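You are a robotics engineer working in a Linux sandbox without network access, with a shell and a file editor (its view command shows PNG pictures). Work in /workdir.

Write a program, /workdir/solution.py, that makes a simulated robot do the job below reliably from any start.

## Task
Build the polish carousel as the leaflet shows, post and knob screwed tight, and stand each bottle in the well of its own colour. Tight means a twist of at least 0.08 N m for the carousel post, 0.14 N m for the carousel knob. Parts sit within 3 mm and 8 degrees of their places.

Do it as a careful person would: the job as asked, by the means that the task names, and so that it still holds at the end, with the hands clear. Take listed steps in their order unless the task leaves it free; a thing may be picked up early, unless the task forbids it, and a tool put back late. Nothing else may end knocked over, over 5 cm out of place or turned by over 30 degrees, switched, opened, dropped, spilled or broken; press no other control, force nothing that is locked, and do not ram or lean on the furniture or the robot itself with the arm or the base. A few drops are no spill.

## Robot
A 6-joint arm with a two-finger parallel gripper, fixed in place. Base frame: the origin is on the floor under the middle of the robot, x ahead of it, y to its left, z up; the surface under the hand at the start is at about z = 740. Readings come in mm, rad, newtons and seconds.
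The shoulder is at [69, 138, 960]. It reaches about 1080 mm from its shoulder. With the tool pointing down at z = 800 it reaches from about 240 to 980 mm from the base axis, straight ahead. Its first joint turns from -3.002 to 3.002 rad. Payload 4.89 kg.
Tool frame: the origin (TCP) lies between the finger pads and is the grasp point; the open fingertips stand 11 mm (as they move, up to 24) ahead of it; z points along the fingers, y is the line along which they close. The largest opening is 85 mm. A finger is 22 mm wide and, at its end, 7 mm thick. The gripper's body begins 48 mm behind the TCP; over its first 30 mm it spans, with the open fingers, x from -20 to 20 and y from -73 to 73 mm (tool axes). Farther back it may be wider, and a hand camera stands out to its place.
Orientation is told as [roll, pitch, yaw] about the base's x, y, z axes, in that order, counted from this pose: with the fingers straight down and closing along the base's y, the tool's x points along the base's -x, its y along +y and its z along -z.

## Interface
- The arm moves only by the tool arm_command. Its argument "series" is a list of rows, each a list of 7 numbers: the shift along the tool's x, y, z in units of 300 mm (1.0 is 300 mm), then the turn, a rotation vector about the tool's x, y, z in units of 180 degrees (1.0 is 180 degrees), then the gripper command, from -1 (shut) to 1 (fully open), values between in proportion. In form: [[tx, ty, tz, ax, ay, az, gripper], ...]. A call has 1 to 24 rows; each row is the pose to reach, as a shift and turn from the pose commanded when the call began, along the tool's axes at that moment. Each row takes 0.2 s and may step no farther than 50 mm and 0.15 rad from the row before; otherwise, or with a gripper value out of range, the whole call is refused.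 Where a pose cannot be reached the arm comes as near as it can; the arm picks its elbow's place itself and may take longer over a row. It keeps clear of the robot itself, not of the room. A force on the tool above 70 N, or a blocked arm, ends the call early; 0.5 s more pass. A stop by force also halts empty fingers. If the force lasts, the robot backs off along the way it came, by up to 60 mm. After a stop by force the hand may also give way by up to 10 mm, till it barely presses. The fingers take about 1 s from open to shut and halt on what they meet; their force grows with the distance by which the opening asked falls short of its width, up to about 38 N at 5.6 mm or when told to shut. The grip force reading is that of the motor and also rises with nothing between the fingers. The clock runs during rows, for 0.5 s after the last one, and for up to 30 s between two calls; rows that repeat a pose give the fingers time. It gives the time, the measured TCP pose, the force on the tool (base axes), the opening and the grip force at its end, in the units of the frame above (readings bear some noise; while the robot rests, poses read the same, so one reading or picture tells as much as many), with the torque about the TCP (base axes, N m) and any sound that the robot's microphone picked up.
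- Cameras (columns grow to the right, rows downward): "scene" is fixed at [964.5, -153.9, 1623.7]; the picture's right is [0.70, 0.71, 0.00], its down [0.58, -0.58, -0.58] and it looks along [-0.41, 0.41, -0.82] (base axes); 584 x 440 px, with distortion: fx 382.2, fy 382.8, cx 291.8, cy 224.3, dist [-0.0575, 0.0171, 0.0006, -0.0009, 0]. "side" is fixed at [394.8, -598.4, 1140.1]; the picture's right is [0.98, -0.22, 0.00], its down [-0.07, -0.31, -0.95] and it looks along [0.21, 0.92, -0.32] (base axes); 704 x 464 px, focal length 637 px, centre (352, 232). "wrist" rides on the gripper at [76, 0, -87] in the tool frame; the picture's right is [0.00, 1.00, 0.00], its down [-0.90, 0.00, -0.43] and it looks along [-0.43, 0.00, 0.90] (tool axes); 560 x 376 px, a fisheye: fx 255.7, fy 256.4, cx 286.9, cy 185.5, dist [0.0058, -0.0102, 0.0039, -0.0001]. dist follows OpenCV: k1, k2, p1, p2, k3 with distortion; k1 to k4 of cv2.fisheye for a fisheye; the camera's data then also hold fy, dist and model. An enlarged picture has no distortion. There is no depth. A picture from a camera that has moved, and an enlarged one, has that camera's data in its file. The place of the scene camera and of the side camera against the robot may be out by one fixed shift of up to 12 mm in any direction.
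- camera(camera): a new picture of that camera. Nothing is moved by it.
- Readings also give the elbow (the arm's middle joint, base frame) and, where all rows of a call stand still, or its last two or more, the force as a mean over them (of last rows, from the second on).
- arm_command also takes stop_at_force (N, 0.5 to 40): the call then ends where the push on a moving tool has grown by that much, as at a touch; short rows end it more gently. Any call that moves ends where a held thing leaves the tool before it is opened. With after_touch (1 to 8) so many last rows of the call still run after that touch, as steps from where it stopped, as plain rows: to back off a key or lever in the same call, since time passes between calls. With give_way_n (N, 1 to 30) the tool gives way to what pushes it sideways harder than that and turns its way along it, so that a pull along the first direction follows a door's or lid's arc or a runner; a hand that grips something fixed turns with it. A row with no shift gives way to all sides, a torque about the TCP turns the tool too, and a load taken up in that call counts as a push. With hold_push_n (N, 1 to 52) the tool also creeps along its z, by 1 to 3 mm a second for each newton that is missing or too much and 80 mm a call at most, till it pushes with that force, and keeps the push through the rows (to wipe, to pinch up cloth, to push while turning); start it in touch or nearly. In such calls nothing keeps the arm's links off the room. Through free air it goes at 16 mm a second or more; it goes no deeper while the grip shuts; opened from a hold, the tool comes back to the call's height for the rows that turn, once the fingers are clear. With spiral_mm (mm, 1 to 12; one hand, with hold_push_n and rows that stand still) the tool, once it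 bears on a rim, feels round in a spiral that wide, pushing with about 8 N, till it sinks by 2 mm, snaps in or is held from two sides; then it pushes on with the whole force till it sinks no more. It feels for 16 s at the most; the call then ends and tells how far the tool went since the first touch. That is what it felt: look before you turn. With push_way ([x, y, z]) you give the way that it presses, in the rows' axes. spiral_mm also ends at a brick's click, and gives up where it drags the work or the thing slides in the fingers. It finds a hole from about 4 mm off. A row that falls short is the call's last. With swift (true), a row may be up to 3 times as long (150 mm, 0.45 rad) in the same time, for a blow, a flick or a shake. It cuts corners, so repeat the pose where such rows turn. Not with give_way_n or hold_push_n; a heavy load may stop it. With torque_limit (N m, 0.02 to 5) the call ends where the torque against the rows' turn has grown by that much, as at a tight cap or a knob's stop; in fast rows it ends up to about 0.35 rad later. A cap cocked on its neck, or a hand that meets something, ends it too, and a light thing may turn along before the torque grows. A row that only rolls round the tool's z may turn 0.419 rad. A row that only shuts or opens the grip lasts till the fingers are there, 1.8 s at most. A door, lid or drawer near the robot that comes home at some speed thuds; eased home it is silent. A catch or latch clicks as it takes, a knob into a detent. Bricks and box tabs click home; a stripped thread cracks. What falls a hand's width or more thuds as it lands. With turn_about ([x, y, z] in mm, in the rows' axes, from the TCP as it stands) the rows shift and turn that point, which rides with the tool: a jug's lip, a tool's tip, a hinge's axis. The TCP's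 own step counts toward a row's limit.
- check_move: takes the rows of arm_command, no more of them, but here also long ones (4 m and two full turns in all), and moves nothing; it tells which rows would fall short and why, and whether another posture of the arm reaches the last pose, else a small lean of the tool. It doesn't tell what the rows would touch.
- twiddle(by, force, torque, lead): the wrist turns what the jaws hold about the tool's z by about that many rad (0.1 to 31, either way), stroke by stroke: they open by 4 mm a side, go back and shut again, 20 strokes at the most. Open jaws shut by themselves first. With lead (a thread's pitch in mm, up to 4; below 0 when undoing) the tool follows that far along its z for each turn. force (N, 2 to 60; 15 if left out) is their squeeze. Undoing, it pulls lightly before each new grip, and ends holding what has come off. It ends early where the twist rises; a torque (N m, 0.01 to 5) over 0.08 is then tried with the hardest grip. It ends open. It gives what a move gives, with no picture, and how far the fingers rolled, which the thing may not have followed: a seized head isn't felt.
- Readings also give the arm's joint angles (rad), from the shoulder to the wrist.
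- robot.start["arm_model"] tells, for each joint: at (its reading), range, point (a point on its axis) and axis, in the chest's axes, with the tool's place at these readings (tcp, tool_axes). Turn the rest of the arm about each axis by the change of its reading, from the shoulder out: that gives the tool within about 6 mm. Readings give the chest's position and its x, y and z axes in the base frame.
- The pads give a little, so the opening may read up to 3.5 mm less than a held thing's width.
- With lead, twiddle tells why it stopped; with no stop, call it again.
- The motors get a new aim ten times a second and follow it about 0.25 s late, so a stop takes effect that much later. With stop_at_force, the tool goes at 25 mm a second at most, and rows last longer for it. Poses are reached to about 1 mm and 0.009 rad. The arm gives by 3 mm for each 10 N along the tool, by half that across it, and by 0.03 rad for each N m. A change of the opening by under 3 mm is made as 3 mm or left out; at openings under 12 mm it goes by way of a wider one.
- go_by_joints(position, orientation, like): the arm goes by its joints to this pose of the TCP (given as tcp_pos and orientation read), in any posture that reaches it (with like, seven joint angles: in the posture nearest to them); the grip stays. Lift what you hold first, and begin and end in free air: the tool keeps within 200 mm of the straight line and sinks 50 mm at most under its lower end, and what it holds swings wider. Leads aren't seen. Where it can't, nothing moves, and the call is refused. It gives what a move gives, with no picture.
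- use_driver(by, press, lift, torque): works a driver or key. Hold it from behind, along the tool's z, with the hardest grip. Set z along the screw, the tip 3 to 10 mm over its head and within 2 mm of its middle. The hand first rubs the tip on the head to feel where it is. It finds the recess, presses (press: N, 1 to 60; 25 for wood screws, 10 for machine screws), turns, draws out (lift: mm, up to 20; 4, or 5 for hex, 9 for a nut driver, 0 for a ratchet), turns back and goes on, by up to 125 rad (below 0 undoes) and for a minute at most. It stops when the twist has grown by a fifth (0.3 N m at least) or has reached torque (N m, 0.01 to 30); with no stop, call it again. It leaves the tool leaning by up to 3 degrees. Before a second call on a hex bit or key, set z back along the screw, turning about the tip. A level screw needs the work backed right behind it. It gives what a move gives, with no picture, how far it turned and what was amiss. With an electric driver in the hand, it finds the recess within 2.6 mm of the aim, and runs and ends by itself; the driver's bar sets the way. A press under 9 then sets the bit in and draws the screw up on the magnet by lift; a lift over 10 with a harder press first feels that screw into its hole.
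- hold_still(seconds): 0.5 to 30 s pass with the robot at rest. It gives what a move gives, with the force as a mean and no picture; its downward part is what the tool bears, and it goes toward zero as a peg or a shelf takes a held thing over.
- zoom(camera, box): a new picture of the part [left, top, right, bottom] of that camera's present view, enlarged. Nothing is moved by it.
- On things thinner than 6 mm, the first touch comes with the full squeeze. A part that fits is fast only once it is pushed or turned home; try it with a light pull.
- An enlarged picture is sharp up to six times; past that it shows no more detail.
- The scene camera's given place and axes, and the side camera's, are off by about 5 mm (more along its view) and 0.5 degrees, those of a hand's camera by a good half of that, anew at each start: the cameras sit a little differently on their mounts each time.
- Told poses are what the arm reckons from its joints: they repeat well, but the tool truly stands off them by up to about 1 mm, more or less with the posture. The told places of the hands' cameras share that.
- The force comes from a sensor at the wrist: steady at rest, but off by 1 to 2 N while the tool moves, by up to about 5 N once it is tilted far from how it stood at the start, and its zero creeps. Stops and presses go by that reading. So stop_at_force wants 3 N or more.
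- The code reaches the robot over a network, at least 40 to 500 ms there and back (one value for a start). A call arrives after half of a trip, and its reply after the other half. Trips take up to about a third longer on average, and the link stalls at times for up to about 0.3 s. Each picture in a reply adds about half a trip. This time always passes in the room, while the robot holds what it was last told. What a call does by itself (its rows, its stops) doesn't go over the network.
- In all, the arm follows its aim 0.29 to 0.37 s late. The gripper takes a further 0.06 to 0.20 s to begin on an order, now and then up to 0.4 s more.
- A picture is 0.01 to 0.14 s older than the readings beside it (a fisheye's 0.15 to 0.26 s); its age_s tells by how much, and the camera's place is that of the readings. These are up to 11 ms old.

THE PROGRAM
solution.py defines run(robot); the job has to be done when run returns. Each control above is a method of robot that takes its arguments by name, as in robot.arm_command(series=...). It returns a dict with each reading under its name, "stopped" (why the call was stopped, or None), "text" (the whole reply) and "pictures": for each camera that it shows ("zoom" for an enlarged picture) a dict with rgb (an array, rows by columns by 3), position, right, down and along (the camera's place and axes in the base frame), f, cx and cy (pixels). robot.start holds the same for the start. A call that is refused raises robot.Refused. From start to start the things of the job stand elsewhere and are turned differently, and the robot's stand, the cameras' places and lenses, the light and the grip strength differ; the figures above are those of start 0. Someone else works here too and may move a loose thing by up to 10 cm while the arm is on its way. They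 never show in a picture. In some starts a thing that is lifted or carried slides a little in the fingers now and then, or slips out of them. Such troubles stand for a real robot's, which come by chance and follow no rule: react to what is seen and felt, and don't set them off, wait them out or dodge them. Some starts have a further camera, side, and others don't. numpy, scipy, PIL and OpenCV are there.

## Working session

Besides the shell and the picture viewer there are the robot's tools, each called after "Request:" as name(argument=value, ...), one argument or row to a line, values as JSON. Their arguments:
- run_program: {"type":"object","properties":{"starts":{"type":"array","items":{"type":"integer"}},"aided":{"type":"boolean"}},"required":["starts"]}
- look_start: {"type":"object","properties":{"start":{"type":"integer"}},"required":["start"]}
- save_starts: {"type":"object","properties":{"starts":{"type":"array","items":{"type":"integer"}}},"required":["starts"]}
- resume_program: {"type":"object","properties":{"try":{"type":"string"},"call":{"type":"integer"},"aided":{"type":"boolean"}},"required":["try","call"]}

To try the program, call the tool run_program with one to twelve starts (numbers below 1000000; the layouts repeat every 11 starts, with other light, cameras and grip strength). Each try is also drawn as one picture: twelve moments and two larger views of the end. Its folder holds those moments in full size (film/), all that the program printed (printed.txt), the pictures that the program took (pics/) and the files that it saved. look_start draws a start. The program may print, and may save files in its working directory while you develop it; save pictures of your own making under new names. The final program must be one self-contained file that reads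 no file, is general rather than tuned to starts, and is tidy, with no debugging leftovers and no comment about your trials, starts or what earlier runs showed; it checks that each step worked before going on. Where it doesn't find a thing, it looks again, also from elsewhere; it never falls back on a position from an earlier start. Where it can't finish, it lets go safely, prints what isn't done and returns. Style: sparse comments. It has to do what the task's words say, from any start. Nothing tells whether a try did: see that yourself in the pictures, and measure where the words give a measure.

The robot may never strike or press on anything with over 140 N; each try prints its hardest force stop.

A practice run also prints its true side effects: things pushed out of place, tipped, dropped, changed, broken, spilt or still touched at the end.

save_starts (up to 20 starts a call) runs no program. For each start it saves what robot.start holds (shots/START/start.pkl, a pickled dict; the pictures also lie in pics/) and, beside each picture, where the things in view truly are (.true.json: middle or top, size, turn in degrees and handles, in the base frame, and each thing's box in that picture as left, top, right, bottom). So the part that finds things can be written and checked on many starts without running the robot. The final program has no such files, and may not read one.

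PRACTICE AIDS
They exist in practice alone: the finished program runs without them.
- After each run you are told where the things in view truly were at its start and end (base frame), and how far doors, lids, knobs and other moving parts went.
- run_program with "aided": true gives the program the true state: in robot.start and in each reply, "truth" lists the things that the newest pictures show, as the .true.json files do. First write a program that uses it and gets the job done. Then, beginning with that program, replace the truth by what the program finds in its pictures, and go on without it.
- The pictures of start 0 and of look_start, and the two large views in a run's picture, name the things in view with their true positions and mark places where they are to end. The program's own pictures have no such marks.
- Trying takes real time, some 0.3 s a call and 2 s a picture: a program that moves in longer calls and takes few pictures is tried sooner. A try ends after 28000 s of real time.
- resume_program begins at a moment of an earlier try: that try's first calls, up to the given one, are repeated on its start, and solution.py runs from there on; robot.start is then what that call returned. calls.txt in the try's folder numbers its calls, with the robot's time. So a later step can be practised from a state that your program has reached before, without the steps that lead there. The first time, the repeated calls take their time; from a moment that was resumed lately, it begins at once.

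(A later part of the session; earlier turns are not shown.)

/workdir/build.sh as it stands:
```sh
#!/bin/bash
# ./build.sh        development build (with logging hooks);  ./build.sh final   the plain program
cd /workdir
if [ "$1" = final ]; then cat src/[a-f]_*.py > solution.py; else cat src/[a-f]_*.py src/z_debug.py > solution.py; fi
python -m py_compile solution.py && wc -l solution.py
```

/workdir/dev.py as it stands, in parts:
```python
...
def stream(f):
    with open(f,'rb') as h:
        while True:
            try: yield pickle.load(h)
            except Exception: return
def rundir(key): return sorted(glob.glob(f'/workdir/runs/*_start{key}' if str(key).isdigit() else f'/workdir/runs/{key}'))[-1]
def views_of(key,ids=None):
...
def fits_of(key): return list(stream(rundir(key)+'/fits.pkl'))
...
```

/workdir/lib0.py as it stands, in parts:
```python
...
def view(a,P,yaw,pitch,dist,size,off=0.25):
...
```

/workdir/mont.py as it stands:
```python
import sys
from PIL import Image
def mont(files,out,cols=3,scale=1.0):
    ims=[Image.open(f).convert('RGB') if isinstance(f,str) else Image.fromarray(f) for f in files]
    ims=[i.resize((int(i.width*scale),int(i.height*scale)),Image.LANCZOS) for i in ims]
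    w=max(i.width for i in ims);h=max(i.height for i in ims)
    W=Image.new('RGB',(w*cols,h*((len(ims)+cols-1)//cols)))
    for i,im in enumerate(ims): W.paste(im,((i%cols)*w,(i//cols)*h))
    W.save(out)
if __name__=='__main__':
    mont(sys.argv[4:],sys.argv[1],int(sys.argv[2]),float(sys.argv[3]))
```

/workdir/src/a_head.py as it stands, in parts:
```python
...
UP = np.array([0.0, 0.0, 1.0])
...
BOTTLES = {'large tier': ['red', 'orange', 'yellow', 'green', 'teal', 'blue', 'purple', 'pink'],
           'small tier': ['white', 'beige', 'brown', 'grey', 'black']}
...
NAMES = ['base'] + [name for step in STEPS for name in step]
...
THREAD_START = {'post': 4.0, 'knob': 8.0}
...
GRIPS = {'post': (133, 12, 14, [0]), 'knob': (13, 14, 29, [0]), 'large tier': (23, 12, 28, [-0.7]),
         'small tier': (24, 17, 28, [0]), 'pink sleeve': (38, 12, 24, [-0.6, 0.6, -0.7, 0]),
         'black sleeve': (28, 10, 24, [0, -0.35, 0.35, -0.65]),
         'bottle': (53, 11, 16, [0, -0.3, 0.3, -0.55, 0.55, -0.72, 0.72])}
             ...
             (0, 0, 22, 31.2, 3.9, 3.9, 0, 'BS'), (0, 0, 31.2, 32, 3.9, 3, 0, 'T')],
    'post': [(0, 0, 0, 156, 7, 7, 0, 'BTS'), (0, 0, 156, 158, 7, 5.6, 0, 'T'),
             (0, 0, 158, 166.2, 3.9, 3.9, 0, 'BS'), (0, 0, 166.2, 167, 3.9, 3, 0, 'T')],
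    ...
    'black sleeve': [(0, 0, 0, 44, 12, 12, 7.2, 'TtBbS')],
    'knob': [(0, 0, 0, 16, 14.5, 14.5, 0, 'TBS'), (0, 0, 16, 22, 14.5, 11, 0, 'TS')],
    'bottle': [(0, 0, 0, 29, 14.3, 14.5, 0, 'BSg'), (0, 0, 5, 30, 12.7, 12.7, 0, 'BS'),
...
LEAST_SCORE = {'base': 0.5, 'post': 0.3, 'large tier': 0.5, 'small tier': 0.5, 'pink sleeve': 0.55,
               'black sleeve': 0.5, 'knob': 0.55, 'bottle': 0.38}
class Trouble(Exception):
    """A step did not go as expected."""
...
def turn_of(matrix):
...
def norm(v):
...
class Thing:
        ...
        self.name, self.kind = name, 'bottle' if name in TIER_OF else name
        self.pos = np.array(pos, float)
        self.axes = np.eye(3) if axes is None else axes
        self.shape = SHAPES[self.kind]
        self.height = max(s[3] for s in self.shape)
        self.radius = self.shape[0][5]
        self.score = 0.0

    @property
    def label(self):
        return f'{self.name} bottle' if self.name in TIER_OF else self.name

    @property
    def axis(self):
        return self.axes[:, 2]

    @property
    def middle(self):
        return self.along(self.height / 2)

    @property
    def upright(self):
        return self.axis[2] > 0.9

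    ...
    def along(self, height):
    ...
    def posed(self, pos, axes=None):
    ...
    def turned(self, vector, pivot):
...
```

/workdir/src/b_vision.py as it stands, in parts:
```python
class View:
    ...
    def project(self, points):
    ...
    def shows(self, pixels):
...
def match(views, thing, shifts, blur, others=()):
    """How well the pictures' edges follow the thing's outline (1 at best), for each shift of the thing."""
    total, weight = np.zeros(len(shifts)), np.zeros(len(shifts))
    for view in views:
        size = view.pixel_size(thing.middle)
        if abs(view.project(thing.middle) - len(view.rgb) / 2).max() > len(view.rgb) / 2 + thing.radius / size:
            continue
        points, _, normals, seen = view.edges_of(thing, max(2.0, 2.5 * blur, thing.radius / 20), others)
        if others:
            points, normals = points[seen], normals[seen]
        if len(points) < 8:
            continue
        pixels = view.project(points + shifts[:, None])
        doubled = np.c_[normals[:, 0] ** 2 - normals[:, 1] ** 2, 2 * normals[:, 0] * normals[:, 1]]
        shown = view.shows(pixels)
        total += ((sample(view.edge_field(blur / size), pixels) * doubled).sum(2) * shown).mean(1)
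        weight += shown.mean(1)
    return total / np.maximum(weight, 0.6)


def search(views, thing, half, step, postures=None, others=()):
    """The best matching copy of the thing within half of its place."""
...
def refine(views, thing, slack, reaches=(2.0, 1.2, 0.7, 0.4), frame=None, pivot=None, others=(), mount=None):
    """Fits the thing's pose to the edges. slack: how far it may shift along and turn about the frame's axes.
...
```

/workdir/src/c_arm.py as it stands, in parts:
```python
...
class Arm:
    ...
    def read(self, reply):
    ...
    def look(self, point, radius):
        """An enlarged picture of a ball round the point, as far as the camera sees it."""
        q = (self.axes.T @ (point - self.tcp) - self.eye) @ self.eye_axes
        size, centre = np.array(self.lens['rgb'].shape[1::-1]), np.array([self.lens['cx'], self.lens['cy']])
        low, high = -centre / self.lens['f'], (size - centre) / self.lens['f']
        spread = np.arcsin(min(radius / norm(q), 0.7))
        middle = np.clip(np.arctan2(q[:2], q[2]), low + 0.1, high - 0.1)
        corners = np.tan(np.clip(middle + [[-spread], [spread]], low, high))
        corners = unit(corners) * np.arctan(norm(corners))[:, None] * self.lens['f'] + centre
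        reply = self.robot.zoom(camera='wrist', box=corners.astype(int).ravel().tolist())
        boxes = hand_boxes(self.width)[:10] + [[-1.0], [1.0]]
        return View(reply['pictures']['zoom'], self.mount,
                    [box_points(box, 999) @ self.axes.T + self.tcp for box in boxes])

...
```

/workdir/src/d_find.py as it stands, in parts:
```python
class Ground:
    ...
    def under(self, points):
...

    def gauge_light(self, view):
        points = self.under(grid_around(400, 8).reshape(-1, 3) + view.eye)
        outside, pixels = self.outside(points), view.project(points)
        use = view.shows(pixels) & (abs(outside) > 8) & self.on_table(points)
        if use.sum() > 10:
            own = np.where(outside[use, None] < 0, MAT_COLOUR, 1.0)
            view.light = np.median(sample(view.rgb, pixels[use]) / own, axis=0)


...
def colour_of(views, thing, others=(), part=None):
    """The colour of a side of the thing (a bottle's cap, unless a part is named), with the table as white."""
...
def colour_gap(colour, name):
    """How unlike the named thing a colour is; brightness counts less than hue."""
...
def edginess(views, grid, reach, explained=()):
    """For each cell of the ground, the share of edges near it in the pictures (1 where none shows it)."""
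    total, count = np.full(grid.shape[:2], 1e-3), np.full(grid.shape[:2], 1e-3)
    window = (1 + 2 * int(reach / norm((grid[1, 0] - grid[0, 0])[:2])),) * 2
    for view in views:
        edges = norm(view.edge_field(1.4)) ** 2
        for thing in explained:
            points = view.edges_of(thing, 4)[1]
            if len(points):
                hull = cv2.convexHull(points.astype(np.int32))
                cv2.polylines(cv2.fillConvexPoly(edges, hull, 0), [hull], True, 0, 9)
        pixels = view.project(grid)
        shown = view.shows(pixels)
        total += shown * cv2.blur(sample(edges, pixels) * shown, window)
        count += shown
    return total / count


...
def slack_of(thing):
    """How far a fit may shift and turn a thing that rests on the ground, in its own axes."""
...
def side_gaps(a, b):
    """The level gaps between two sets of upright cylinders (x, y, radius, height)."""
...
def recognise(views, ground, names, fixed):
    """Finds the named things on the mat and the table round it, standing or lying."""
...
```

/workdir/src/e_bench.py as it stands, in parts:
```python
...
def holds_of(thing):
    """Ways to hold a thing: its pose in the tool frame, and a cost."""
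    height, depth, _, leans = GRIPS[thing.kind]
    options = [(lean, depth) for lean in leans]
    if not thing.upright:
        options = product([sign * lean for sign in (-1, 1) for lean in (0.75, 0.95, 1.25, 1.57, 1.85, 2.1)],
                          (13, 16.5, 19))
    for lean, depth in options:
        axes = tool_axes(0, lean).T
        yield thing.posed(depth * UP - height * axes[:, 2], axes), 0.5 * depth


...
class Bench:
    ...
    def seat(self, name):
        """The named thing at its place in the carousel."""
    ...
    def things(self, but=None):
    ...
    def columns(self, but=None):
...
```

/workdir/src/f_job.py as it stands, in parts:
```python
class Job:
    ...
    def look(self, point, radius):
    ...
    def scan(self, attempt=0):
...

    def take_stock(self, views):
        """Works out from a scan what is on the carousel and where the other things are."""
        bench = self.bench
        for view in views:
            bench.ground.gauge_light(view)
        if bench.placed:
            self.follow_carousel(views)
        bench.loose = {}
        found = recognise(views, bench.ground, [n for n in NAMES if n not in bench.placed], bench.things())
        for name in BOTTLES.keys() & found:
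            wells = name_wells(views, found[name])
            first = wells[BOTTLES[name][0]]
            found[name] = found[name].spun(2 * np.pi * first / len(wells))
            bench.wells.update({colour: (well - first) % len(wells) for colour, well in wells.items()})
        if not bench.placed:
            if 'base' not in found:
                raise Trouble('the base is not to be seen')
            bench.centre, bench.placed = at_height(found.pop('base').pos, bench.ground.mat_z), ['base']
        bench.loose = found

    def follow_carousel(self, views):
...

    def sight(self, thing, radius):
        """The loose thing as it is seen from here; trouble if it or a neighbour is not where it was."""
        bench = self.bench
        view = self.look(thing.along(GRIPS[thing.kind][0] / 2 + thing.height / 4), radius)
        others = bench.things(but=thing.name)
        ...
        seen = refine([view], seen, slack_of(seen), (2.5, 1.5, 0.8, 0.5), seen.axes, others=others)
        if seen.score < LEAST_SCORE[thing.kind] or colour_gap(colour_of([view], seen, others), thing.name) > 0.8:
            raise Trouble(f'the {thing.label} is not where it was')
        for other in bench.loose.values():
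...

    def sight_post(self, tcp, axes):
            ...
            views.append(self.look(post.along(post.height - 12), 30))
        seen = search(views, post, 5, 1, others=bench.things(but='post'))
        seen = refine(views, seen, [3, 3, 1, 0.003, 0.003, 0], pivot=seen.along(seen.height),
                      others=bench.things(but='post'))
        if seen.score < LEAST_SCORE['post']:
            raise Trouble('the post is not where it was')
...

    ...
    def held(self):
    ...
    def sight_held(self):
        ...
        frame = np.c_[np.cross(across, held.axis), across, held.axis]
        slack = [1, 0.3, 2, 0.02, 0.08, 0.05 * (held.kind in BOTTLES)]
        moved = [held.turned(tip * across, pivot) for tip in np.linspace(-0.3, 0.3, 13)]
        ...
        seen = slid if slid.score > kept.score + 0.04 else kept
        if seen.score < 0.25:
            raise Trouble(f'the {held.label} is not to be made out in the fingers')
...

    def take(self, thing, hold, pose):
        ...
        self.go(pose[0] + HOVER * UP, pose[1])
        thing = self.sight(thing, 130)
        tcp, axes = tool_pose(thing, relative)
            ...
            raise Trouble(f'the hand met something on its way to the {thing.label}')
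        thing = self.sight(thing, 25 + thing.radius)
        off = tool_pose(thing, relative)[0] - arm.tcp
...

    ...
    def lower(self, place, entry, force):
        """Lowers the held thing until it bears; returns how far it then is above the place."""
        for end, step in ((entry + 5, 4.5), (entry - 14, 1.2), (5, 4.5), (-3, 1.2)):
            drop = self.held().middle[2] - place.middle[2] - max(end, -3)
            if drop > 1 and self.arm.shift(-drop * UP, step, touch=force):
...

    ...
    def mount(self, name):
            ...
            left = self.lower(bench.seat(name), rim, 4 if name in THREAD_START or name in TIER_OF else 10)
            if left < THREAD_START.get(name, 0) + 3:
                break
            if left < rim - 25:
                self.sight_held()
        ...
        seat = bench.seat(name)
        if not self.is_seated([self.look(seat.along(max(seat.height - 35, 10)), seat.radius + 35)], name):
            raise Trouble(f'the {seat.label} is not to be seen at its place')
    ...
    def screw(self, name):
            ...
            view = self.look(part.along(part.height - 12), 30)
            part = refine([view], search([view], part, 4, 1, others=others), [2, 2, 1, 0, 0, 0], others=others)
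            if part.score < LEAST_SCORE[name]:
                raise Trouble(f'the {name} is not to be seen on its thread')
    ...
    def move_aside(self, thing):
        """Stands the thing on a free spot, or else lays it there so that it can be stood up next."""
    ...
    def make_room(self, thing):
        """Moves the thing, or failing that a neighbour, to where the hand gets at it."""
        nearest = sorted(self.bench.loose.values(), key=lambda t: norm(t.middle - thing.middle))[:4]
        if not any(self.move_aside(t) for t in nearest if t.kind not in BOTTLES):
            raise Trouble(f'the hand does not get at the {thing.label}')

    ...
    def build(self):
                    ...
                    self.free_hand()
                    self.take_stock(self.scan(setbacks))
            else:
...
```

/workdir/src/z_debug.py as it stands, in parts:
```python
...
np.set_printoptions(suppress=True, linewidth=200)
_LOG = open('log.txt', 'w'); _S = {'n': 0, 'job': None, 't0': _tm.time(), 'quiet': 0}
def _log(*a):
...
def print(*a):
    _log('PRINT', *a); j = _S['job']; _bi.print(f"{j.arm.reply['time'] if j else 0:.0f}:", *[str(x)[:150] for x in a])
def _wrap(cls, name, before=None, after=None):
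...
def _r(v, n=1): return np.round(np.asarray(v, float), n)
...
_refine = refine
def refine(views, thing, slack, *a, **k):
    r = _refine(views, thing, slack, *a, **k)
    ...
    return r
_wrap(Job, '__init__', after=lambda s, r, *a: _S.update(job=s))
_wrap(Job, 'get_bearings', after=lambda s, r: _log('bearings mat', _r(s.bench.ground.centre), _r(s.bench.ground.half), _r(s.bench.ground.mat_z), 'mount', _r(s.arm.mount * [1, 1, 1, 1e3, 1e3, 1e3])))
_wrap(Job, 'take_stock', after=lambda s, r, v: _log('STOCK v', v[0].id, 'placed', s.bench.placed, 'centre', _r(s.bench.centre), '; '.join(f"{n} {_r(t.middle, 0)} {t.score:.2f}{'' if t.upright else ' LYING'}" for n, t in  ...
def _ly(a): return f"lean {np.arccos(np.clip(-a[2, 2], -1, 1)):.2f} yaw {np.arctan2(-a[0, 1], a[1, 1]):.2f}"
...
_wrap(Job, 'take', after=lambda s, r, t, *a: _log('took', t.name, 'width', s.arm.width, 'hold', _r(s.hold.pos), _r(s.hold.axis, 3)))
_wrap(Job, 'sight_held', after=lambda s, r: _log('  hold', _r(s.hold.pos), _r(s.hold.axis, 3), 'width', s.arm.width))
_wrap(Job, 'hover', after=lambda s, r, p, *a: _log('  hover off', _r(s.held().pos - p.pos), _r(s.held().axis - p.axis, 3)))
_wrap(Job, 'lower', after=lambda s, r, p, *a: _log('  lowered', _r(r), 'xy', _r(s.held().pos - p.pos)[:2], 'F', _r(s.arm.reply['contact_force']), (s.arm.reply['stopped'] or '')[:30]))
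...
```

View /workdir/pics/v.png

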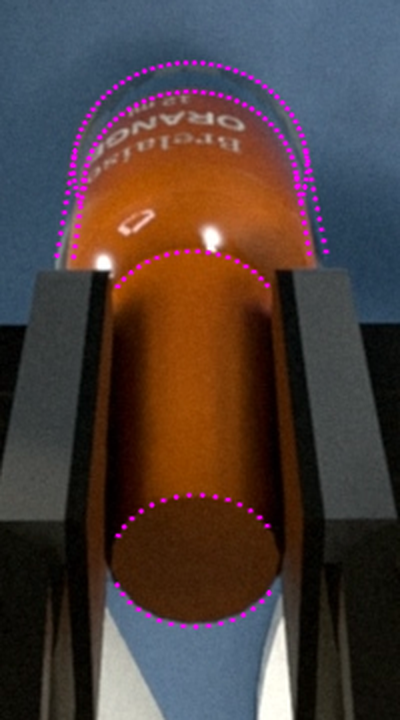

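```bash
cd /workdir && cat > ed.py <<'EOF'
def sub(f,a,b):
    import glob
    f=glob.glob(f'/workdir/src/{f}_*.py')[0]; s=open(f).read()
    assert s.count(a)==1,(f,s.count(a),a[:70])
    open(f,'w').write(s.replace(a,b))
def between(f,a,z,b):
    import glob
    f=glob.glob(f'/workdir/src/{f}_*.py')[0]; s=open(f).read()
    assert s.count(a)==1,(f,s.count(a),a[:70])
    i=s.index(a); j=s.index(z,i+1) if z else len(s)
    open(f,'w').write(s[:i]+b+s[j:])
EOF
python - <<'EOF'
from ed import *
sub('a',"(0, 0, 0, 156, 7, 7, 0, 'BTS')","(0, 0, 0, 156, 7, 7, 0, 'BS')")
sub('a',"'knob': [(0, 0, 0, 16, 14.5, 14.5, 0, 'TBS'), (0, 0, 16, 22, 14.5, 11, 0, 'TS')]","'knob': [(0, 0, 0, 16.8, 14.5, 14.5, 0, 'TBS'), (0, 0, 16.8, 22, 14.5, 11.2, 0, 'T')]")
sub('a','''    @property
    def upright(self):''','''    @property
    def head(self):
        """Middle and radius of a ball round the thing's upper end."""
        half = min(self.height / 2, 35)
        return self.along(self.height - half), np.hypot(half, self.radius) + 8

    @property
    def upright(self):''')
sub('c',"[[-1.0], [1.0]]","[[-0.3], [0.3]]")
between('e','''        options = product([sign''','''    for lean, depth in options''','''        leans = [sign * lean for sign in (-1, 1) for lean in (0.75, 0.95, 1.25, 1.57, 1.85, 2.1)]
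        options = [(lean, 24 - (past_axis - 11 * abs(np.cos(lean))) / abs(np.sin(lean)))
                   for lean in leans for past_axis in (11.5, 8.5, 5) if past_axis < thing.radius]
        height = min(height, 90)
''')
sub('e',"0.5 * depth","1.5 * depth")
between('f','''        bench.loose = {}
        found =''','''        for name in BOTTLES.keys()''','''        known, bench.loose = bench.loose, {}
        for name, thing in known.items():
            seen = refine(views, thing, slack_of(thing), (3, 1.5, 1), thing.axes)
            if not afresh and name not in bench.placed and seen.score > 1.4 * LEAST_SCORE[thing.kind]:
                if colour_gap(colour_of(views, seen), name) < 0.45 and name not in BOTTLES:
                    bench.loose[name] = seen
        wanted = [name for name in NAMES if name not in bench.placed and name not in bench.loose]
        found = recognise(views, bench.ground, wanted, bench.things())
''')
sub('f',"        bench.loose = found\n","        bench.loose = {name: bench.ground.bear(thing) for name, thing in {**bench.loose, **found}.items()}\n")
sub('f',"def take_stock(self, views):","def take_stock(self, views, afresh=True):")
sub('f',"self.take_stock(self.scan(setbacks))","self.take_stock(self.scan(setbacks - 1), afresh=setbacks % 3 == 0)")
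sub('d','''    def gauge_light''','''    def bear(self, thing):
        """The thing, lifted if a fit has sunk it into the ground."""
        foot = thing.along(0 if thing.upright else min(thing.height / 2, 18))
        lowest = foot[2] - thing.radius * norm(thing.axis[:2])
        return thing.posed(thing.pos + max(self.under(foot)[2] - lowest, 0) * UP)

    def gauge_light''')
between('f','''        view = self.look(thing.along(GRIPS''','''        if seen.score < LEAST_SCORE[thing.kind] or''','''        view = self.look(thing.middle, 130) if wide else self.look(*thing.head)
        others = bench.things(but=thing.name)
        seen = bench.ground.bear(refit([view], thing, slack_of(thing), 6 if thing.upright else 18, others))
''')
sub('f',"def sight(self, thing, radius):","def sight(self, thing, wide):")
sub('f',"self.sight(thing, 130)","self.sight(thing, wide=True)")
sub('f',"self.sight(thing, 25 + thing.radius)","self.sight(thing, wide=not thing.upright)")
open('src/b_vision.py','a').write('''

def refit(views, thing, slack, half, others):
    """Fits the thing where it is thought to be, or within half of there if it matches clearly better."""
    starts = thing, search(views, thing, half, 1.5, others=others)
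    kept, moved = (refine(views, t, slack, (2.5, 1.5, 0.8, 0.5), t.axes, t.head[0], others) for t in starts)
    return moved if moved.score > kept.score + 0.08 else kept
''')
between('f','''        seen = search(views, post, 5''','''        if seen.score < LEAST_SCORE['post']''','''        seen = refit(views, post, [3, 3, 1, 0.003, 0.003, 0], 6, bench.things(but='post'))
''')
sub('f','''            part = refine([view], search([view], part, 4, 1, others=others), [2, 2, 1, 0, 0, 0], others=others)
''','''            part = refit([view], part, [2, 2, 0.3, 0, 0, 0], 4.5, others)
''')
between('f','''        slack = [1, 0.3, 2, 0.02''','''        if seen.score < 0.25''','''        slack = [0.3, 0.3, 2, 0.4 / held.height, 0.7 / held.height, 0.05 * (held.kind in BOTTLES)]

        def merit(thing, blur):
            change = norm(thing.axis - held.axis) * (0.3 + held.height / 200) + 0.004 * norm(thing.middle - held.middle)
            return match([view], thing, np.zeros((1, 3)), blur)[0] - min(change, 0.15)

        tipped = [held.turned(tip * across, pivot) for tip in np.linspace(-0.36, 0.36, 19)]
        starts = sorted((t.posed(t.pos - slide * UP) for t in tipped for slide in np.arange(-4.5, 14, 1.5)),
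                        key=lambda t: -merit(t, 1.0))[:6]
        seen = max((refine([view], t, slack, (1.5, 1, 0.6, 0.4, 0.3), frame, pivot) for t in [held] + starts),
                   key=lambda t: merit(t, 0.35))
''')
sub('f','''(5, 4.5), (-3, 1.2)):
            drop = self.held().middle[2] - place.middle[2] - max(end, -3)''','''(5, 4.5), (-6, 1.2)):
            drop = self.held().middle[2] - place.middle[2] - max(end, -6)''')
sub('f',"            if left < THREAD_START.get(name, 0) + 3:","            if abs(left - THREAD_START.get(name, -1)) < 3.2:")
sub('f',"            if left < rim - 25:","            if 0 < left < rim - 25:")
sub('f',"self.look(seat.along(max(seat.height - 35, 10)), seat.radius + 35)","self.look(*seat.head)")
between('f','''        nearest = sorted(self.bench.loose''','''            raise Trouble(f'the hand does''','''        gaps = {name: side_gaps(t.columns(), thing.columns()).min() for name, t in self.bench.loose.items()}
        names = [name for name in sorted(gaps, key=gaps.get) if gaps[name] < 45 and name not in BOTTLES]
        if not any(self.move_aside(self.bench.loose[name]) for name in names):
''')
sub('z',"after=lambda s, r, v: _log('STOCK v'","after=lambda s, r, v, **k: _log('STOCK v'")
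sub('z',"j = _S['job']; _bi.print(","j = _S['job']; _S['quiet'] += 1\n    if _S['quiet'] == _LIMIT: raise SystemError('dev stop')\n    _bi.print(")
sub('z',"_LOG = open","_LIMIT = 4\n_LOG = open")
EOF
./build.sh
```

```text
1373 solution.py
```

Request:
run_program(
  starts=[3,22,24,26],
)

```text
start 3: the program crashed; ended at 589 s after 200 calls; force stops 0; side effects: none; picture: runs/015_start3/film.png
truly, at the start (base frame, mm): red lacquer middle [534.0, 492.0, 780.0], turned -132.0 degrees; orange lacquer middle [621.0, 504.0, 780.0], turned 156.0 degrees; yellow lacquer middle [532.0, 773.0, 774.0], turned 110.0 degrees; green lacquer middle [467.0, 665.0, 780.0], turned -82.0 degrees; teal lacquer middle [442.0, 794.0, 774.0], turned -24.0 degrees; blue lacquer middle [639.0, 756.0, 774.0], turned -145.0 degrees; purple lacquer middle [453.0, 543.0, 780.0], turned -16.0 degrees; pink lacquer middle [390.0, 623.0, 780.0], turned 18.0 degrees; large tier middle [562.0, 78.0, 761.0], turned -90.0 degrees; white lacquer middle [350.0, 778.0, 774.0], turned 134.0 degrees; beige lacquer middle [457.0, 413.0, 780.0], turned 131.0 degrees; brown lacquer middle [547.0, 543.0, 780.0], turned -91.0 degrees; grey lacquer middle [562.0, 683.0, 780.0], turned -39.0 degrees; black lacquer middle [612.0, 445.0, 780.0], turned -40.0 degrees; small tier middle [367.0, 52.0, 761.0], turned -109.0 degrees; pink sleeve middle [452.0, 270.0, 772.0], turned -77.0 degrees
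truly, at the end (base frame, mm): red lacquer middle [534.0, 492.0, 780.0], turned -132.0 degrees; orange lacquer middle [621.0, 504.0, 780.0], turned 156.0 degrees; yellow lacquer middle [532.0, 773.0, 774.0], turned 110.0 degrees; green lacquer middle [467.0, 665.0, 780.0], turned -82.0 degrees; teal lacquer middle [442.0, 794.0, 774.0], turned -24.0 degrees; blue lacquer middle [639.0, 756.0, 774.0], turned -145.0 degrees; purple lacquer middle [453.0, 543.0, 780.0], turned -16.0 degrees; pink lacquer middle [390.0, 623.0, 780.0], turned 18.0 degrees; large tier middle [562.0, 78.0, 761.0], turned -90.0 degrees; white lacquer middle [350.0, 778.0, 774.0], turned 134.0 degrees; beige lacquer middle [457.0, 413.0, 780.0], turned 131.0 degrees; brown lacquer middle [547.0, 543.0, 780.0], turned -91.0 degrees; grey lacquer middle [562.0, 683.0, 780.0], turned -39.0 degrees; black lacquer middle [382.0, 313.0, 780.0], turned -50.0 degrees; small tier middle [367.0, 52.0, 761.0], turned -109.0 degrees; pink sleeve middle [452.0, 270.0, 772.0], turned -77.0 degrees
316: the post is not where it was
406: the post is not where it was
497: the post is not where it was
Traceback (most recent call last):
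  File "solution.py", line 1287, in build
    self.advance(names)
    ~~~~~~~~~~~~^^^^^^^
  File "solution.py", line 1258, in advance
    self.sight_post(tcp + (POST_TOP + 5 - SEATS[thing.name]) * UP, axes)
    ~~~~~~~~~~~~~~~^^^^^^^^^^^^^^^^^^^^^^^^^^^^^^^^^^^^^^^^^^^^^^^^^^^^^
  File "solution.py", line 1028, in sight_post
    raise Trouble('the post is not where it was')
<run_path>.Trouble: the post is not where it was

During handling of the above exception, another exception occurred:

Traceback (most recent call last):
  File "solution.py", line 1370, in run
    try: _run(R())
         ~~~~^^^^^
  File "solution.py", line 1302, in run
    job.build()
    ~~~~~~~~~^^
  File "solution.py", line 1289, in build
    print(trouble)
    ~~~~~^^^^^^^^^
  File "solution.py", line 1323, in print
    if _S['quiet'] == _LIMIT: raise SystemError('dev stop')
                              ^^^^^^^^^^^^^^^^^^^^^^^^^^^^^
SystemError: dev stop

start 22: the program crashed; ended at 524 s after 182 calls; force stops 0; side effects: none; picture: runs/015_start22/film.png
truly, at the start (base frame, mm): red lacquer middle [527.0, 160.0, 780.0], turned -127.0 degrees; orange lacquer middle [768.0, 116.0, 780.0], turned -93.0 degrees; yellow lacquer middle [499.0, 692.0, 774.0], turned -91.0 degrees; green lacquer middle [550.0, 652.0, 755.0], turned 150.0 degrees; teal lacquer middle [597.0, 695.0, 774.0], turned 25.0 degrees; blue lacquer middle [737.0, 678.0, 754.0], turned 1.0 degrees; purple lacquer middle [496.0, 432.0, 780.0], turned 66.0 degrees; pink lacquer middle [481.0, 530.0, 780.0], turned 136.0 degrees; large tier middle [662.0, -22.0, 761.0], turned -90.0 degrees; white lacquer middle [677.0, 604.0, 780.0], turned -97.0 degrees; beige lacquer middle [536.0, 254.0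, 780.0], turned 100.0 degrees; brown lacquer middle [647.0, 443.0, 780.0], turned -91.0 degrees; grey lacquer middle [712.0, 511.0, 780.0], turned -11.0 degrees; black lacquer middle [668.0, 396.0, 780.0], turned -7.0 degrees; small tier middle [476.0, 29.0, 761.0], turned 96.0 degrees; pink sleeve middle [496.0, 322.0, 772.0], turned 77.0 degrees
truly, at the end (base frame, mm): red lacquer middle [527.0, 160.0, 780.0], turned -127.0 degrees; orange lacquer middle [768.0, 116.0, 780.0], turned -93.0 degrees; yellow lacquer middle [499.0, 692.0, 774.0], turned -91.0 degrees; green lacquer middle [550.0, 652.0, 755.0], turned 150.0 degrees; teal lacquer middle [597.0, 695.0, 774.0], turned 25.0 degrees; blue lacquer middle [737.0, 678.0, 754.0], turned 1.0 degrees; purple lacquer middle [496.0, 432.0, 780.0], turned 66.0 degrees; pink lacquer middle [481.0, 530.0, 780.0], turned 136.0 degrees; large tier middle [662.0, -22.0, 761.0], turned -90.0 degrees; white lacquer middle [677.0, 604.0, 780.0], turned -98.0 degrees; beige lacquer middle [536.0, 254.0, 780.0], turned 100.0 degrees; brown lacquer middle [647.0, 443.0, 780.0], turned -91.0 degrees; grey lacquer middle [712.0, 511.0, 780.0], turned -11.0 degrees; black lacquer middle [668.0, 396.0, 780.0], turned -7.0 degrees; small tier middle [476.0, 29.0, 761.0], turned 96.0 degrees; pink sleeve middle [496.0, 322.0, 772.0], turned 77.0 degrees
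272: the post is not where it was
352: the post is not where it was
438: the post is not where it was
Traceback (most recent call last):
  File "solution.py", line 1287, in build
    self.advance(names)
    ~~~~~~~~~~~~^^^^^^^
  File "solution.py", line 1258, in advance
    self.sight_post(tcp + (POST_TOP + 5 - SEATS[thing.name]) * UP, axes)
    ~~~~~~~~~~~~~~~^^^^^^^^^^^^^^^^^^^^^^^^^^^^^^^^^^^^^^^^^^^^^^^^^^^^^
  File "solution.py", line 1028, in sight_post
    raise Trouble('the post is not where it was')
<run_path>.Trouble: the post is not where it was

During handling of the above exception, another exception occurred:

Traceback (most recent call last):
  File "solution.py", line 1370, in run
    try: _run(R())
         ~~~~^^^^^
  File "solution.py", line 1302, in run
    job.build()
    ~~~~~~~~~^^
  File "solution.py", line 1289, in build
    print(trouble)
    ~~~~~^^^^^^^^^
  File "solution.py", line 1323, in print
    if _S['quiet'] == _LIMIT: raise SystemError('dev stop')
                              ^^^^^^^^^^^^^^^^^^^^^^^^^^^^^
SystemError: dev stop

start 24: the program crashed; ended at 480 s after 170 calls; force stops 0; side effects: none; picture: runs/015_start24/film.png
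truly, at the start (base frame, mm): red lacquer middle [547.0, 377.0, 780.0], turned -115.0 degrees; orange lacquer middle [687.0, 580.0, 774.0], turned -160.0 degrees; yellow lacquer middle [443.0, 654.0, 774.0], turned 14.0 degrees; green lacquer middle [522.0, 683.0, 774.0], turned -152.0 degrees; teal lacquer middle [598.0, 646.0, 774.0], turned -76.0 degrees; blue lacquer middle [387.0, 646.0, 774.0], turned -121.0 degrees; purple lacquer middle [335.0, 369.0, 780.0], turned 68.0 degrees; pink lacquer middle [553.0, 517.0, 780.0], turned -50.0 degrees; large tier middle [562.0, -22.0, 761.0], turned -90.0 degrees; white lacquer middle [600.0, 572.0, 780.0], turned 3.0 degrees; beige lacquer middle [438.0, 346.0, 780.0], turned -122.0 degrees; brown lacquer middle [377.0, 441.0, 780.0], turned -70.0 degrees; grey lacquer middle [392.0, 529.0, 780.0], turned 174.0 degrees; black lacquer middle [601.0, 382.0, 780.0], turned -157.0 degrees; small tier middle [363.0, -67.0, 761.0], turned 167.0 degrees; pink sleeve middle [456.0, 161.0, 772.0], turned 167.0 degrees
truly, at the end (base frame, mm): red lacquer middle [547.0, 377.0, 780.0], turned -115.0 degrees; orange lacquer middle [687.0, 580.0, 774.0], turned -160.0 degrees; yellow lacquer middle [443.0, 654.0, 774.0], turned 14.0 degrees; green lacquer middle [522.0, 683.0, 774.0], turned -152.0 degrees; teal lacquer middle [598.0, 646.0, 774.0], turned -76.0 degrees; blue lacquer middle [387.0, 646.0, 774.0], turned -121.0 degrees; purple lacquer middle [335.0, 369.0, 780.0], turned 68.0 degrees; pink lacquer middle [553.0, 517.0, 780.0], turned -50.0 degrees; large tier middle [562.0, -22.0, 761.0], turned -90.0 degrees; white lacquer middle [600.0, 572.0, 780.0], turned 3.0 degrees; beige lacquer middle [438.0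, 346.0, 780.0], turned -122.0 degrees; brown lacquer middle [377.0, 441.0, 780.0], turned -70.0 degrees; grey lacquer middle [392.0, 529.0, 780.0], turned 174.0 degrees; black lacquer middle [601.0, 382.0, 780.0], turned -157.0 degrees; small tier middle [363.0, -67.0, 761.0], turned 167.0 degrees; pink sleeve middle [456.0, 161.0, 772.0], turned 167.0 degrees
247: the post is not where it was
321: the post is not where it was
397: the post is not where it was
Traceback (most recent call last):
  File "solution.py", line 1287, in build
    self.advance(names)
    ~~~~~~~~~~~~^^^^^^^
  File "solution.py", line 1258, in advance
    self.sight_post(tcp + (POST_TOP + 5 - SEATS[thing.name]) * UP, axes)
    ~~~~~~~~~~~~~~~^^^^^^^^^^^^^^^^^^^^^^^^^^^^^^^^^^^^^^^^^^^^^^^^^^^^^
  File "solution.py", line 1028, in sight_post
    raise Trouble('the post is not where it was')
<run_path>.Trouble: the post is not where it was

During handling of the above exception, another exception occurred:

Traceback (most recent call last):
  File "solution.py", line 1370, in run
    try: _run(R())
         ~~~~^^^^^
  File "solution.py", line 1302, in run
    job.build()
    ~~~~~~~~~^^
  File "solution.py", line 1289, in build
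    print(trouble)
    ~~~~~^^^^^^^^^
  File "solution.py", line 1323, in print
    if _S['quiet'] == _LIMIT: raise SystemError('dev stop')
                              ^^^^^^^^^^^^^^^^^^^^^^^^^^^^^
SystemError: dev stop

start 26: the program crashed; ended at 544 s after 202 calls; force stops 0; side effects: none; picture: runs/015_start26/film.png
truly, at the start (base frame, mm): red lacquer middle [597.0, 477.0, 780.0], turned -115.0 degrees; orange lacquer middle [715.0, 456.0, 780.0], turned 12.0 degrees; yellow lacquer middle [502.0, 756.0, 774.0], turned -53.0 degrees; green lacquer middle [625.0, 611.0, 780.0], turned -17.0 degrees; teal lacquer middle [422.0, 775.0, 754.0], turned 8.0 degrees; blue lacquer middle [564.0, 776.0, 774.0], turned -117.0 degrees; purple lacquer middle [392.0, 304.0, 780.0], turned 125.0 degrees; pink lacquer middle [666.0, 775.0, 774.0], turned 18.0 degrees; large tier middle [612.0, 78.0, 761.0], turned -90.0 degrees; white lacquer middle [675.0, 609.0, 780.0], turned -115.0 degrees; beige lacquer middle [487.0, 460.0, 780.0], turned -80.0 degrees; brown lacquer middle [597.0, 543.0, 780.0], turned -91.0 degrees; grey lacquer middle [429.0, 647.0, 780.0], turned 13.0 degrees; black lacquer middle [660.0, 447.0, 780.0], turned -137.0 degrees; small tier middle [414.0, 79.0, 761.0], turned 1.0 degrees; pink sleeve middle [505.0, 245.0, 772.0], turned 146.0 degrees
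truly, at the end (base frame, mm): red lacquer middle [597.0, 477.0, 780.0], turned -115.0 degrees; orange lacquer middle [715.0, 456.0, 780.0], turned 12.0 degrees; yellow lacquer middle [502.0, 756.0, 774.0], turned -53.0 degrees; green lacquer middle [625.0, 611.0, 780.0], turned -17.0 degrees; teal lacquer middle [422.0, 775.0, 754.0], turned 8.0 degrees; blue lacquer middle [564.0, 776.0, 774.0], turned -117.0 degrees; purple lacquer middle [392.0, 304.0, 780.0], turned 125.0 degrees; pink lacquer middle [666.0, 775.0, 774.0], turned 18.0 degrees; large tier middle [612.0, 78.0, 761.0], turned -90.0 degrees; white lacquer middle [675.0, 609.0, 780.0], turned -115.0 degrees; beige lacquer middle [487.0, 460.0, 780.0], turned -80.0 degrees; brown lacquer middle [597.0, 543.0, 780.0], turned -91.0 degrees; grey lacquer middle [429.0, 647.0, 780.0], turned 13.0 degrees; black lacquer middle [430.0, 214.0, 780.0], turned -146.0 degrees; small tier middle [414.0, 79.0, 761.0], turned 1.0 degrees; pink sleeve middle [505.0, 245.0, 772.0], turned 146.0 degrees
298: the post is not where it was
380: the post is not where it was
462: the post is not where it was
Traceback (most recent call last):
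  File "solution.py", line 1287, in build
    self.advance(names)
    ~~~~~~~~~~~~^^^^^^^
  File "solution.py", line 1258, in advance
    self.sight_post(tcp + (POST_TOP + 5 - SEATS[thing.name]) * UP, axes)
    ~~~~~~~~~~~~~~~^^^^^^^^^^^^^^^^^^^^^^^^^^^^^^^^^^^^^^^^^^^^^^^^^^^^^
  File "solution.py", line 1028, in sight_post
    raise Trouble('the post is not where it was')
<run_path>.Trouble: the post is not where it was

During handling of the above exception, another exception occurred:

Traceback (most recent call last):
  File "solution.py", line 1370, in run
    try: _run(R())
         ~~~~^^^^^
  File "solution.py", line 1302, in run
    job.build()
    ~~~~~~~~~^^
  File "solution.py", line 1289, in build
    print(trouble)
    ~~~~~^^^^^^^^^
  File "solution.py", line 1323, in print
    if _S['quiet'] == _LIMIT: raise SystemError('dev stop')
                              ^^^^^^^^^^^^^^^^^^^^^^^^^^^^^
SystemError: dev stop
```

```bash
cd /workdir; python - <<'EOF'
from ed import *
sub('z',"    except Exception:\n        _log(_tb.format_exc()); raise","    except SystemError:\n        _bi.print('DEV STOP')\n    except Exception:\n        _log(_tb.format_exc()); _bi.print('CRASH', _tb.format_exc()[-400:])")
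EOF
sed -n '7,36p' runs/015_start24/log.txt | cut -c1-170; grep -h twiddle runs/015*/log.txt | cut -c1-140; python -c "
from dev import *
F=fits_of(24); a=[f[2] for f in F if f[1]=='post']; print(a[:30:2])"
```

```text
[   107 r  134] PLAN post (18.1, 'lean 0.00 yaw -0.00', 'lean 0.00 yaw 0.17')
[   112 r  138]   fit refit post v [20] score 0.56 pos [379.8 155.2 744.8] moved [-0.2 -0.3  0. ] axis [0. 0.]
[   112 r  138]   fit refit post v [20] score 0.56 pos [379.8 155.2 744.8] moved [-0.2 -0.3  0. ] axis [0. 0.]
[   117 r  142]   fit refit post v [21] score 0.73 pos [379.8 154.9 744.6] moved [-0.  -0.3 -0.3] axis [0. 0.]
[   117 r  142]   fit refit post v [21] score 0.73 pos [379.8 154.9 744.6] moved [-0.  -0.3 -0.3] axis [0. 0.]
[   119 r  143] took post width 14.0 hold [  0.1  -0.  145. ] [ 0.  0. -1.]
[   122 r  148]   fit sight_held post v [22] score 0.72 pos [566.  240.3 796.4] moved [-0.  -0.1 -0.6] axis [0. 0.]
[   122 r  148]   fit sight_held post v [22] score 0.71 pos [576.4 240.5 799.6] moved [-0.1  0.1 -0.7] axis [-0.08 -0.  ]
[   122 r  148]   fit sight_held post v [22] score 0.72 pos [566.  240.3 796.4] moved [-0.  -0.1 -0.6] axis [0. 0.]
[   122 r  148]   fit sight_held post v [22] score 0.71 pos [581.7 240.5 801.6] moved [ 0.   0.1 -0.8] axis [-0.12  0.  ]
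[   122 r  148]   fit sight_held post v [22] score 0.71 pos [576.4 240.5 799.5] moved [-0.1  0.1  0.7] axis [-0.079 -0.   ]
[   122 r  148]   fit sight_held post v [22] score 0.53 pos [571.1 240.4 801.3] moved [-0.1  0.  -0.2] axis [-0.039  0.   ]
[   122 r  148]   fit sight_held post v [22] score 0.67 pos [571.2 240.4 797.9] moved [-0.   0.  -0.6] axis [-0.04 -0.  ]
[   122 r  148]   hold [  0.1  -0.1 145.5] [-0.  0. -1.] width 14.0
[   122 r  149]   fit sight_platform base v [23] score 0.84 pos [565.9 240.3 743.8] moved [ 0.4  0.2 -1. ] axis [0. 0.]
[   127 r  153]   hover off [-0.1 -0.4 17.6] [ 0.  0. -0.]
[   131 r  157]   lowered 3.5 xy [-1.  -0.2] F [-1.9 -0.2 -0.2] stopped in row 12: the force o
[   131 r  198]   twiddle 13.003 6 None tcp [565.4 240.3 913.4] w 22.0
[   184 r  201]   fit refit post v [24] score 0.71 pos [564.7 239.9 767.6] moved [-0.2 -0.2 -0.1] axis [0. 0.]
[   184 r  201]   fit refit post v [24] score 0.71 pos [564.7 239.9 767.6] moved [-0.2 -0.2 -0.1] axis [0. 0.]
[   185 r  239]   twiddle 5.847 6 the twist at the wrist rose to the torque asked for tcp [565.4 238.3 910.8] w 22.0
[   233 r  241]   fit refit post v [25] score 0.87 pos [564.7 239.7 766.7] moved [ 0.1 -0.2 -0.1] axis [0. 0.]
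[   233 r  241]   fit refit post v [25] score 0.87 pos [564.7 239.7 766.7] moved [ 0.1 -0.2 -0.1] axis [0. 0.]
[   236 r  245]   fit is_seated post v [26] score 0.87 pos [565.  240.2 766.5] moved [ 0.2  0.5 -0.3] axis [-0.001 -0.001]
[   236 r  245] PLAN large tier (101.7, 'lean 0.70 yaw -0.18', 'lean 0.70 yaw -0.18')
[   247 r  254]   fit refit post v [27, 28] score 0.0 pos [566.1 240.  766.6] moved [ 1.3  0.3 -0.1] axis [ 0.    -0.001]
[   247 r  254]   fit refit post v [27, 28] score 0.0 pos [559.7 233.3 766.5] moved [ 1.  -0.4 -0.2] axis [-0. -0.]
[   247 r  254] PRINT the post is not where it was
[   290 r  286]   fit follow_carousel base v [39, 40] score 0.88 pos [565.7 240.  744.2] moved [ 1.   0.3 -0.6] axis [0. 0.]
[   290 r  286]   fit is_seated post v [39, 40] score 0.64 pos [565.4 239.1 766.3] moved [-0.3 -0.9 -0.4] axis [-0.003  0.006]
[   137 r  238]   twiddle 13.003 6 None tcp [665.4 239.9 912.6] w 21.6
[   192 r  269]   twiddle 5.603 5 the twist at the wrist rose to the torque asked for tcp [664.7 239.8 911.2] w 21.6
[   131 r  198]   twiddle 13.003 6 None tcp [565.4 240.3 913.4] w 22.0
[   185 r  239]   twiddle 5.847 6 the twist at the wrist rose to the torque asked for tcp [565.4 238.3 910.8] w 22.0
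[   131 r  239]   twiddle 13.003 6 None tcp [614.7 340.3 912.6] w 21.8
[   185 r  266]   twiddle 5.794 5 the twist at the wrist rose to the torque asked for tcp [615.3 340.4 911.4] w 21.8
[   144 r  231]   twiddle 13.003 6 None tcp [565.3 339.9 913.4] w 21.4
[   198 r  263]   twiddle 5.794 5 the twist at the wrist rose to the torque asked for tcp [565.1 339.7 911.8] w 21.4
[[20], [21], [22], [22], [22], [22], [24], [25], [27, 28], [29, 30, 31, 32, 33, 34, 35, 36, 37, 38, 39, 40], [41, 42], [55, 56], [57, 58, 59, 60, 61, 62, 63, 64, 65, 66, 67, 68], [69, 70]]
```

```bash
cd /workdir && python - <<'EOF'
from ed import *
sub('b','''        if abs(view.project(thing.middle) - len(view.rgb) / 2).max() > len(view.rgb) / 2 + thing.radius / size:''',
'''        beyond = abs(view.project(thing.middle) - len(view.rgb) / 2).max() - len(view.rgb) / 2
        if beyond * size > thing.radius + thing.height / 2:''')
sub('b','''        shown = view.shows(pixels)
        total +=''','''        shown = view.shows(pixels) * (min(len(points) / 30, 1) if others else 1)
        total +=''')
between('z',"def refine(views","_wrap(Job, '__init__'",'''def _fit(who, views, thing, r):
    _log('  fit', who, thing.name, 'v', [v.id for v in views][-2:], _r(r.score, 2), 'pos', _r(r.pos), 'moved', _r(r.pos - thing.pos), *(['axis', _r(r.axis[:2], 3)] if abs(r.axis[:2]).max() > 1e-3 else []), *(['yaw', _r(np.degrees(r.yaw))] if r.kind in BOTTLES else []))
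    _pk.dump((who, thing.name, [v.id for v in views], thing.pos, thing.axes, r.pos, r.axes, r.score), _FF); _FF.flush()
def _who():
    who = _tb.extract_stack(limit=4); return who[-3].name if who[-3].name[0] != '<' else who[-4].name
def refine(views, thing, slack, *a, **k):
    r = _refine(views, thing, slack, *a, **k); who = _who()
    if who == 'sight_held': _S['hv'] = views
    if who not in ('sweep', 'refit', 'sight_held', 'take_stock') and not (who == 'is_seated' and len(views) > 5 and r.score < .2): _fit(who, views, thing, r)
    return r
_refit = refit
def refit(views, thing, *a, **k):
    r = _refit(views, thing, *a, **k); _fit(_who(), views, thing, r); return r
''')
between('z',"_wrap(Job, 'sight_held'","_wrap(Job, 'hover'",'''def _held_after(s, r):
    b, h = _S['before'], s.held(); g = GRIPS[h.kind][0]
    _log('  held v', _S['n'], _r(h.score, 2), 'slid', _r(s.arm.axes.T @ (h.along(g) - b.along(g))), 'tipped', _r(s.arm.axes.T @ turn_of(h.axes @ b.axes.T), 3), 'w', s.arm.width, 'Fz', s.arm.reply['contact_force'][2])
    _pk.dump(('sight_held', h.name, [_S['n']], b.pos, b.axes, h.pos, h.axes, h.score), _FF); _FF.flush()
_wrap(Job, 'sight_held', before=lambda s: _S.update(before=s.held()), after=_held_after)
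''')
sub('z',"_LIMIT = 4","_LIMIT = 5")
EOF
./build.sh
```

```text
1386 solution.py
```

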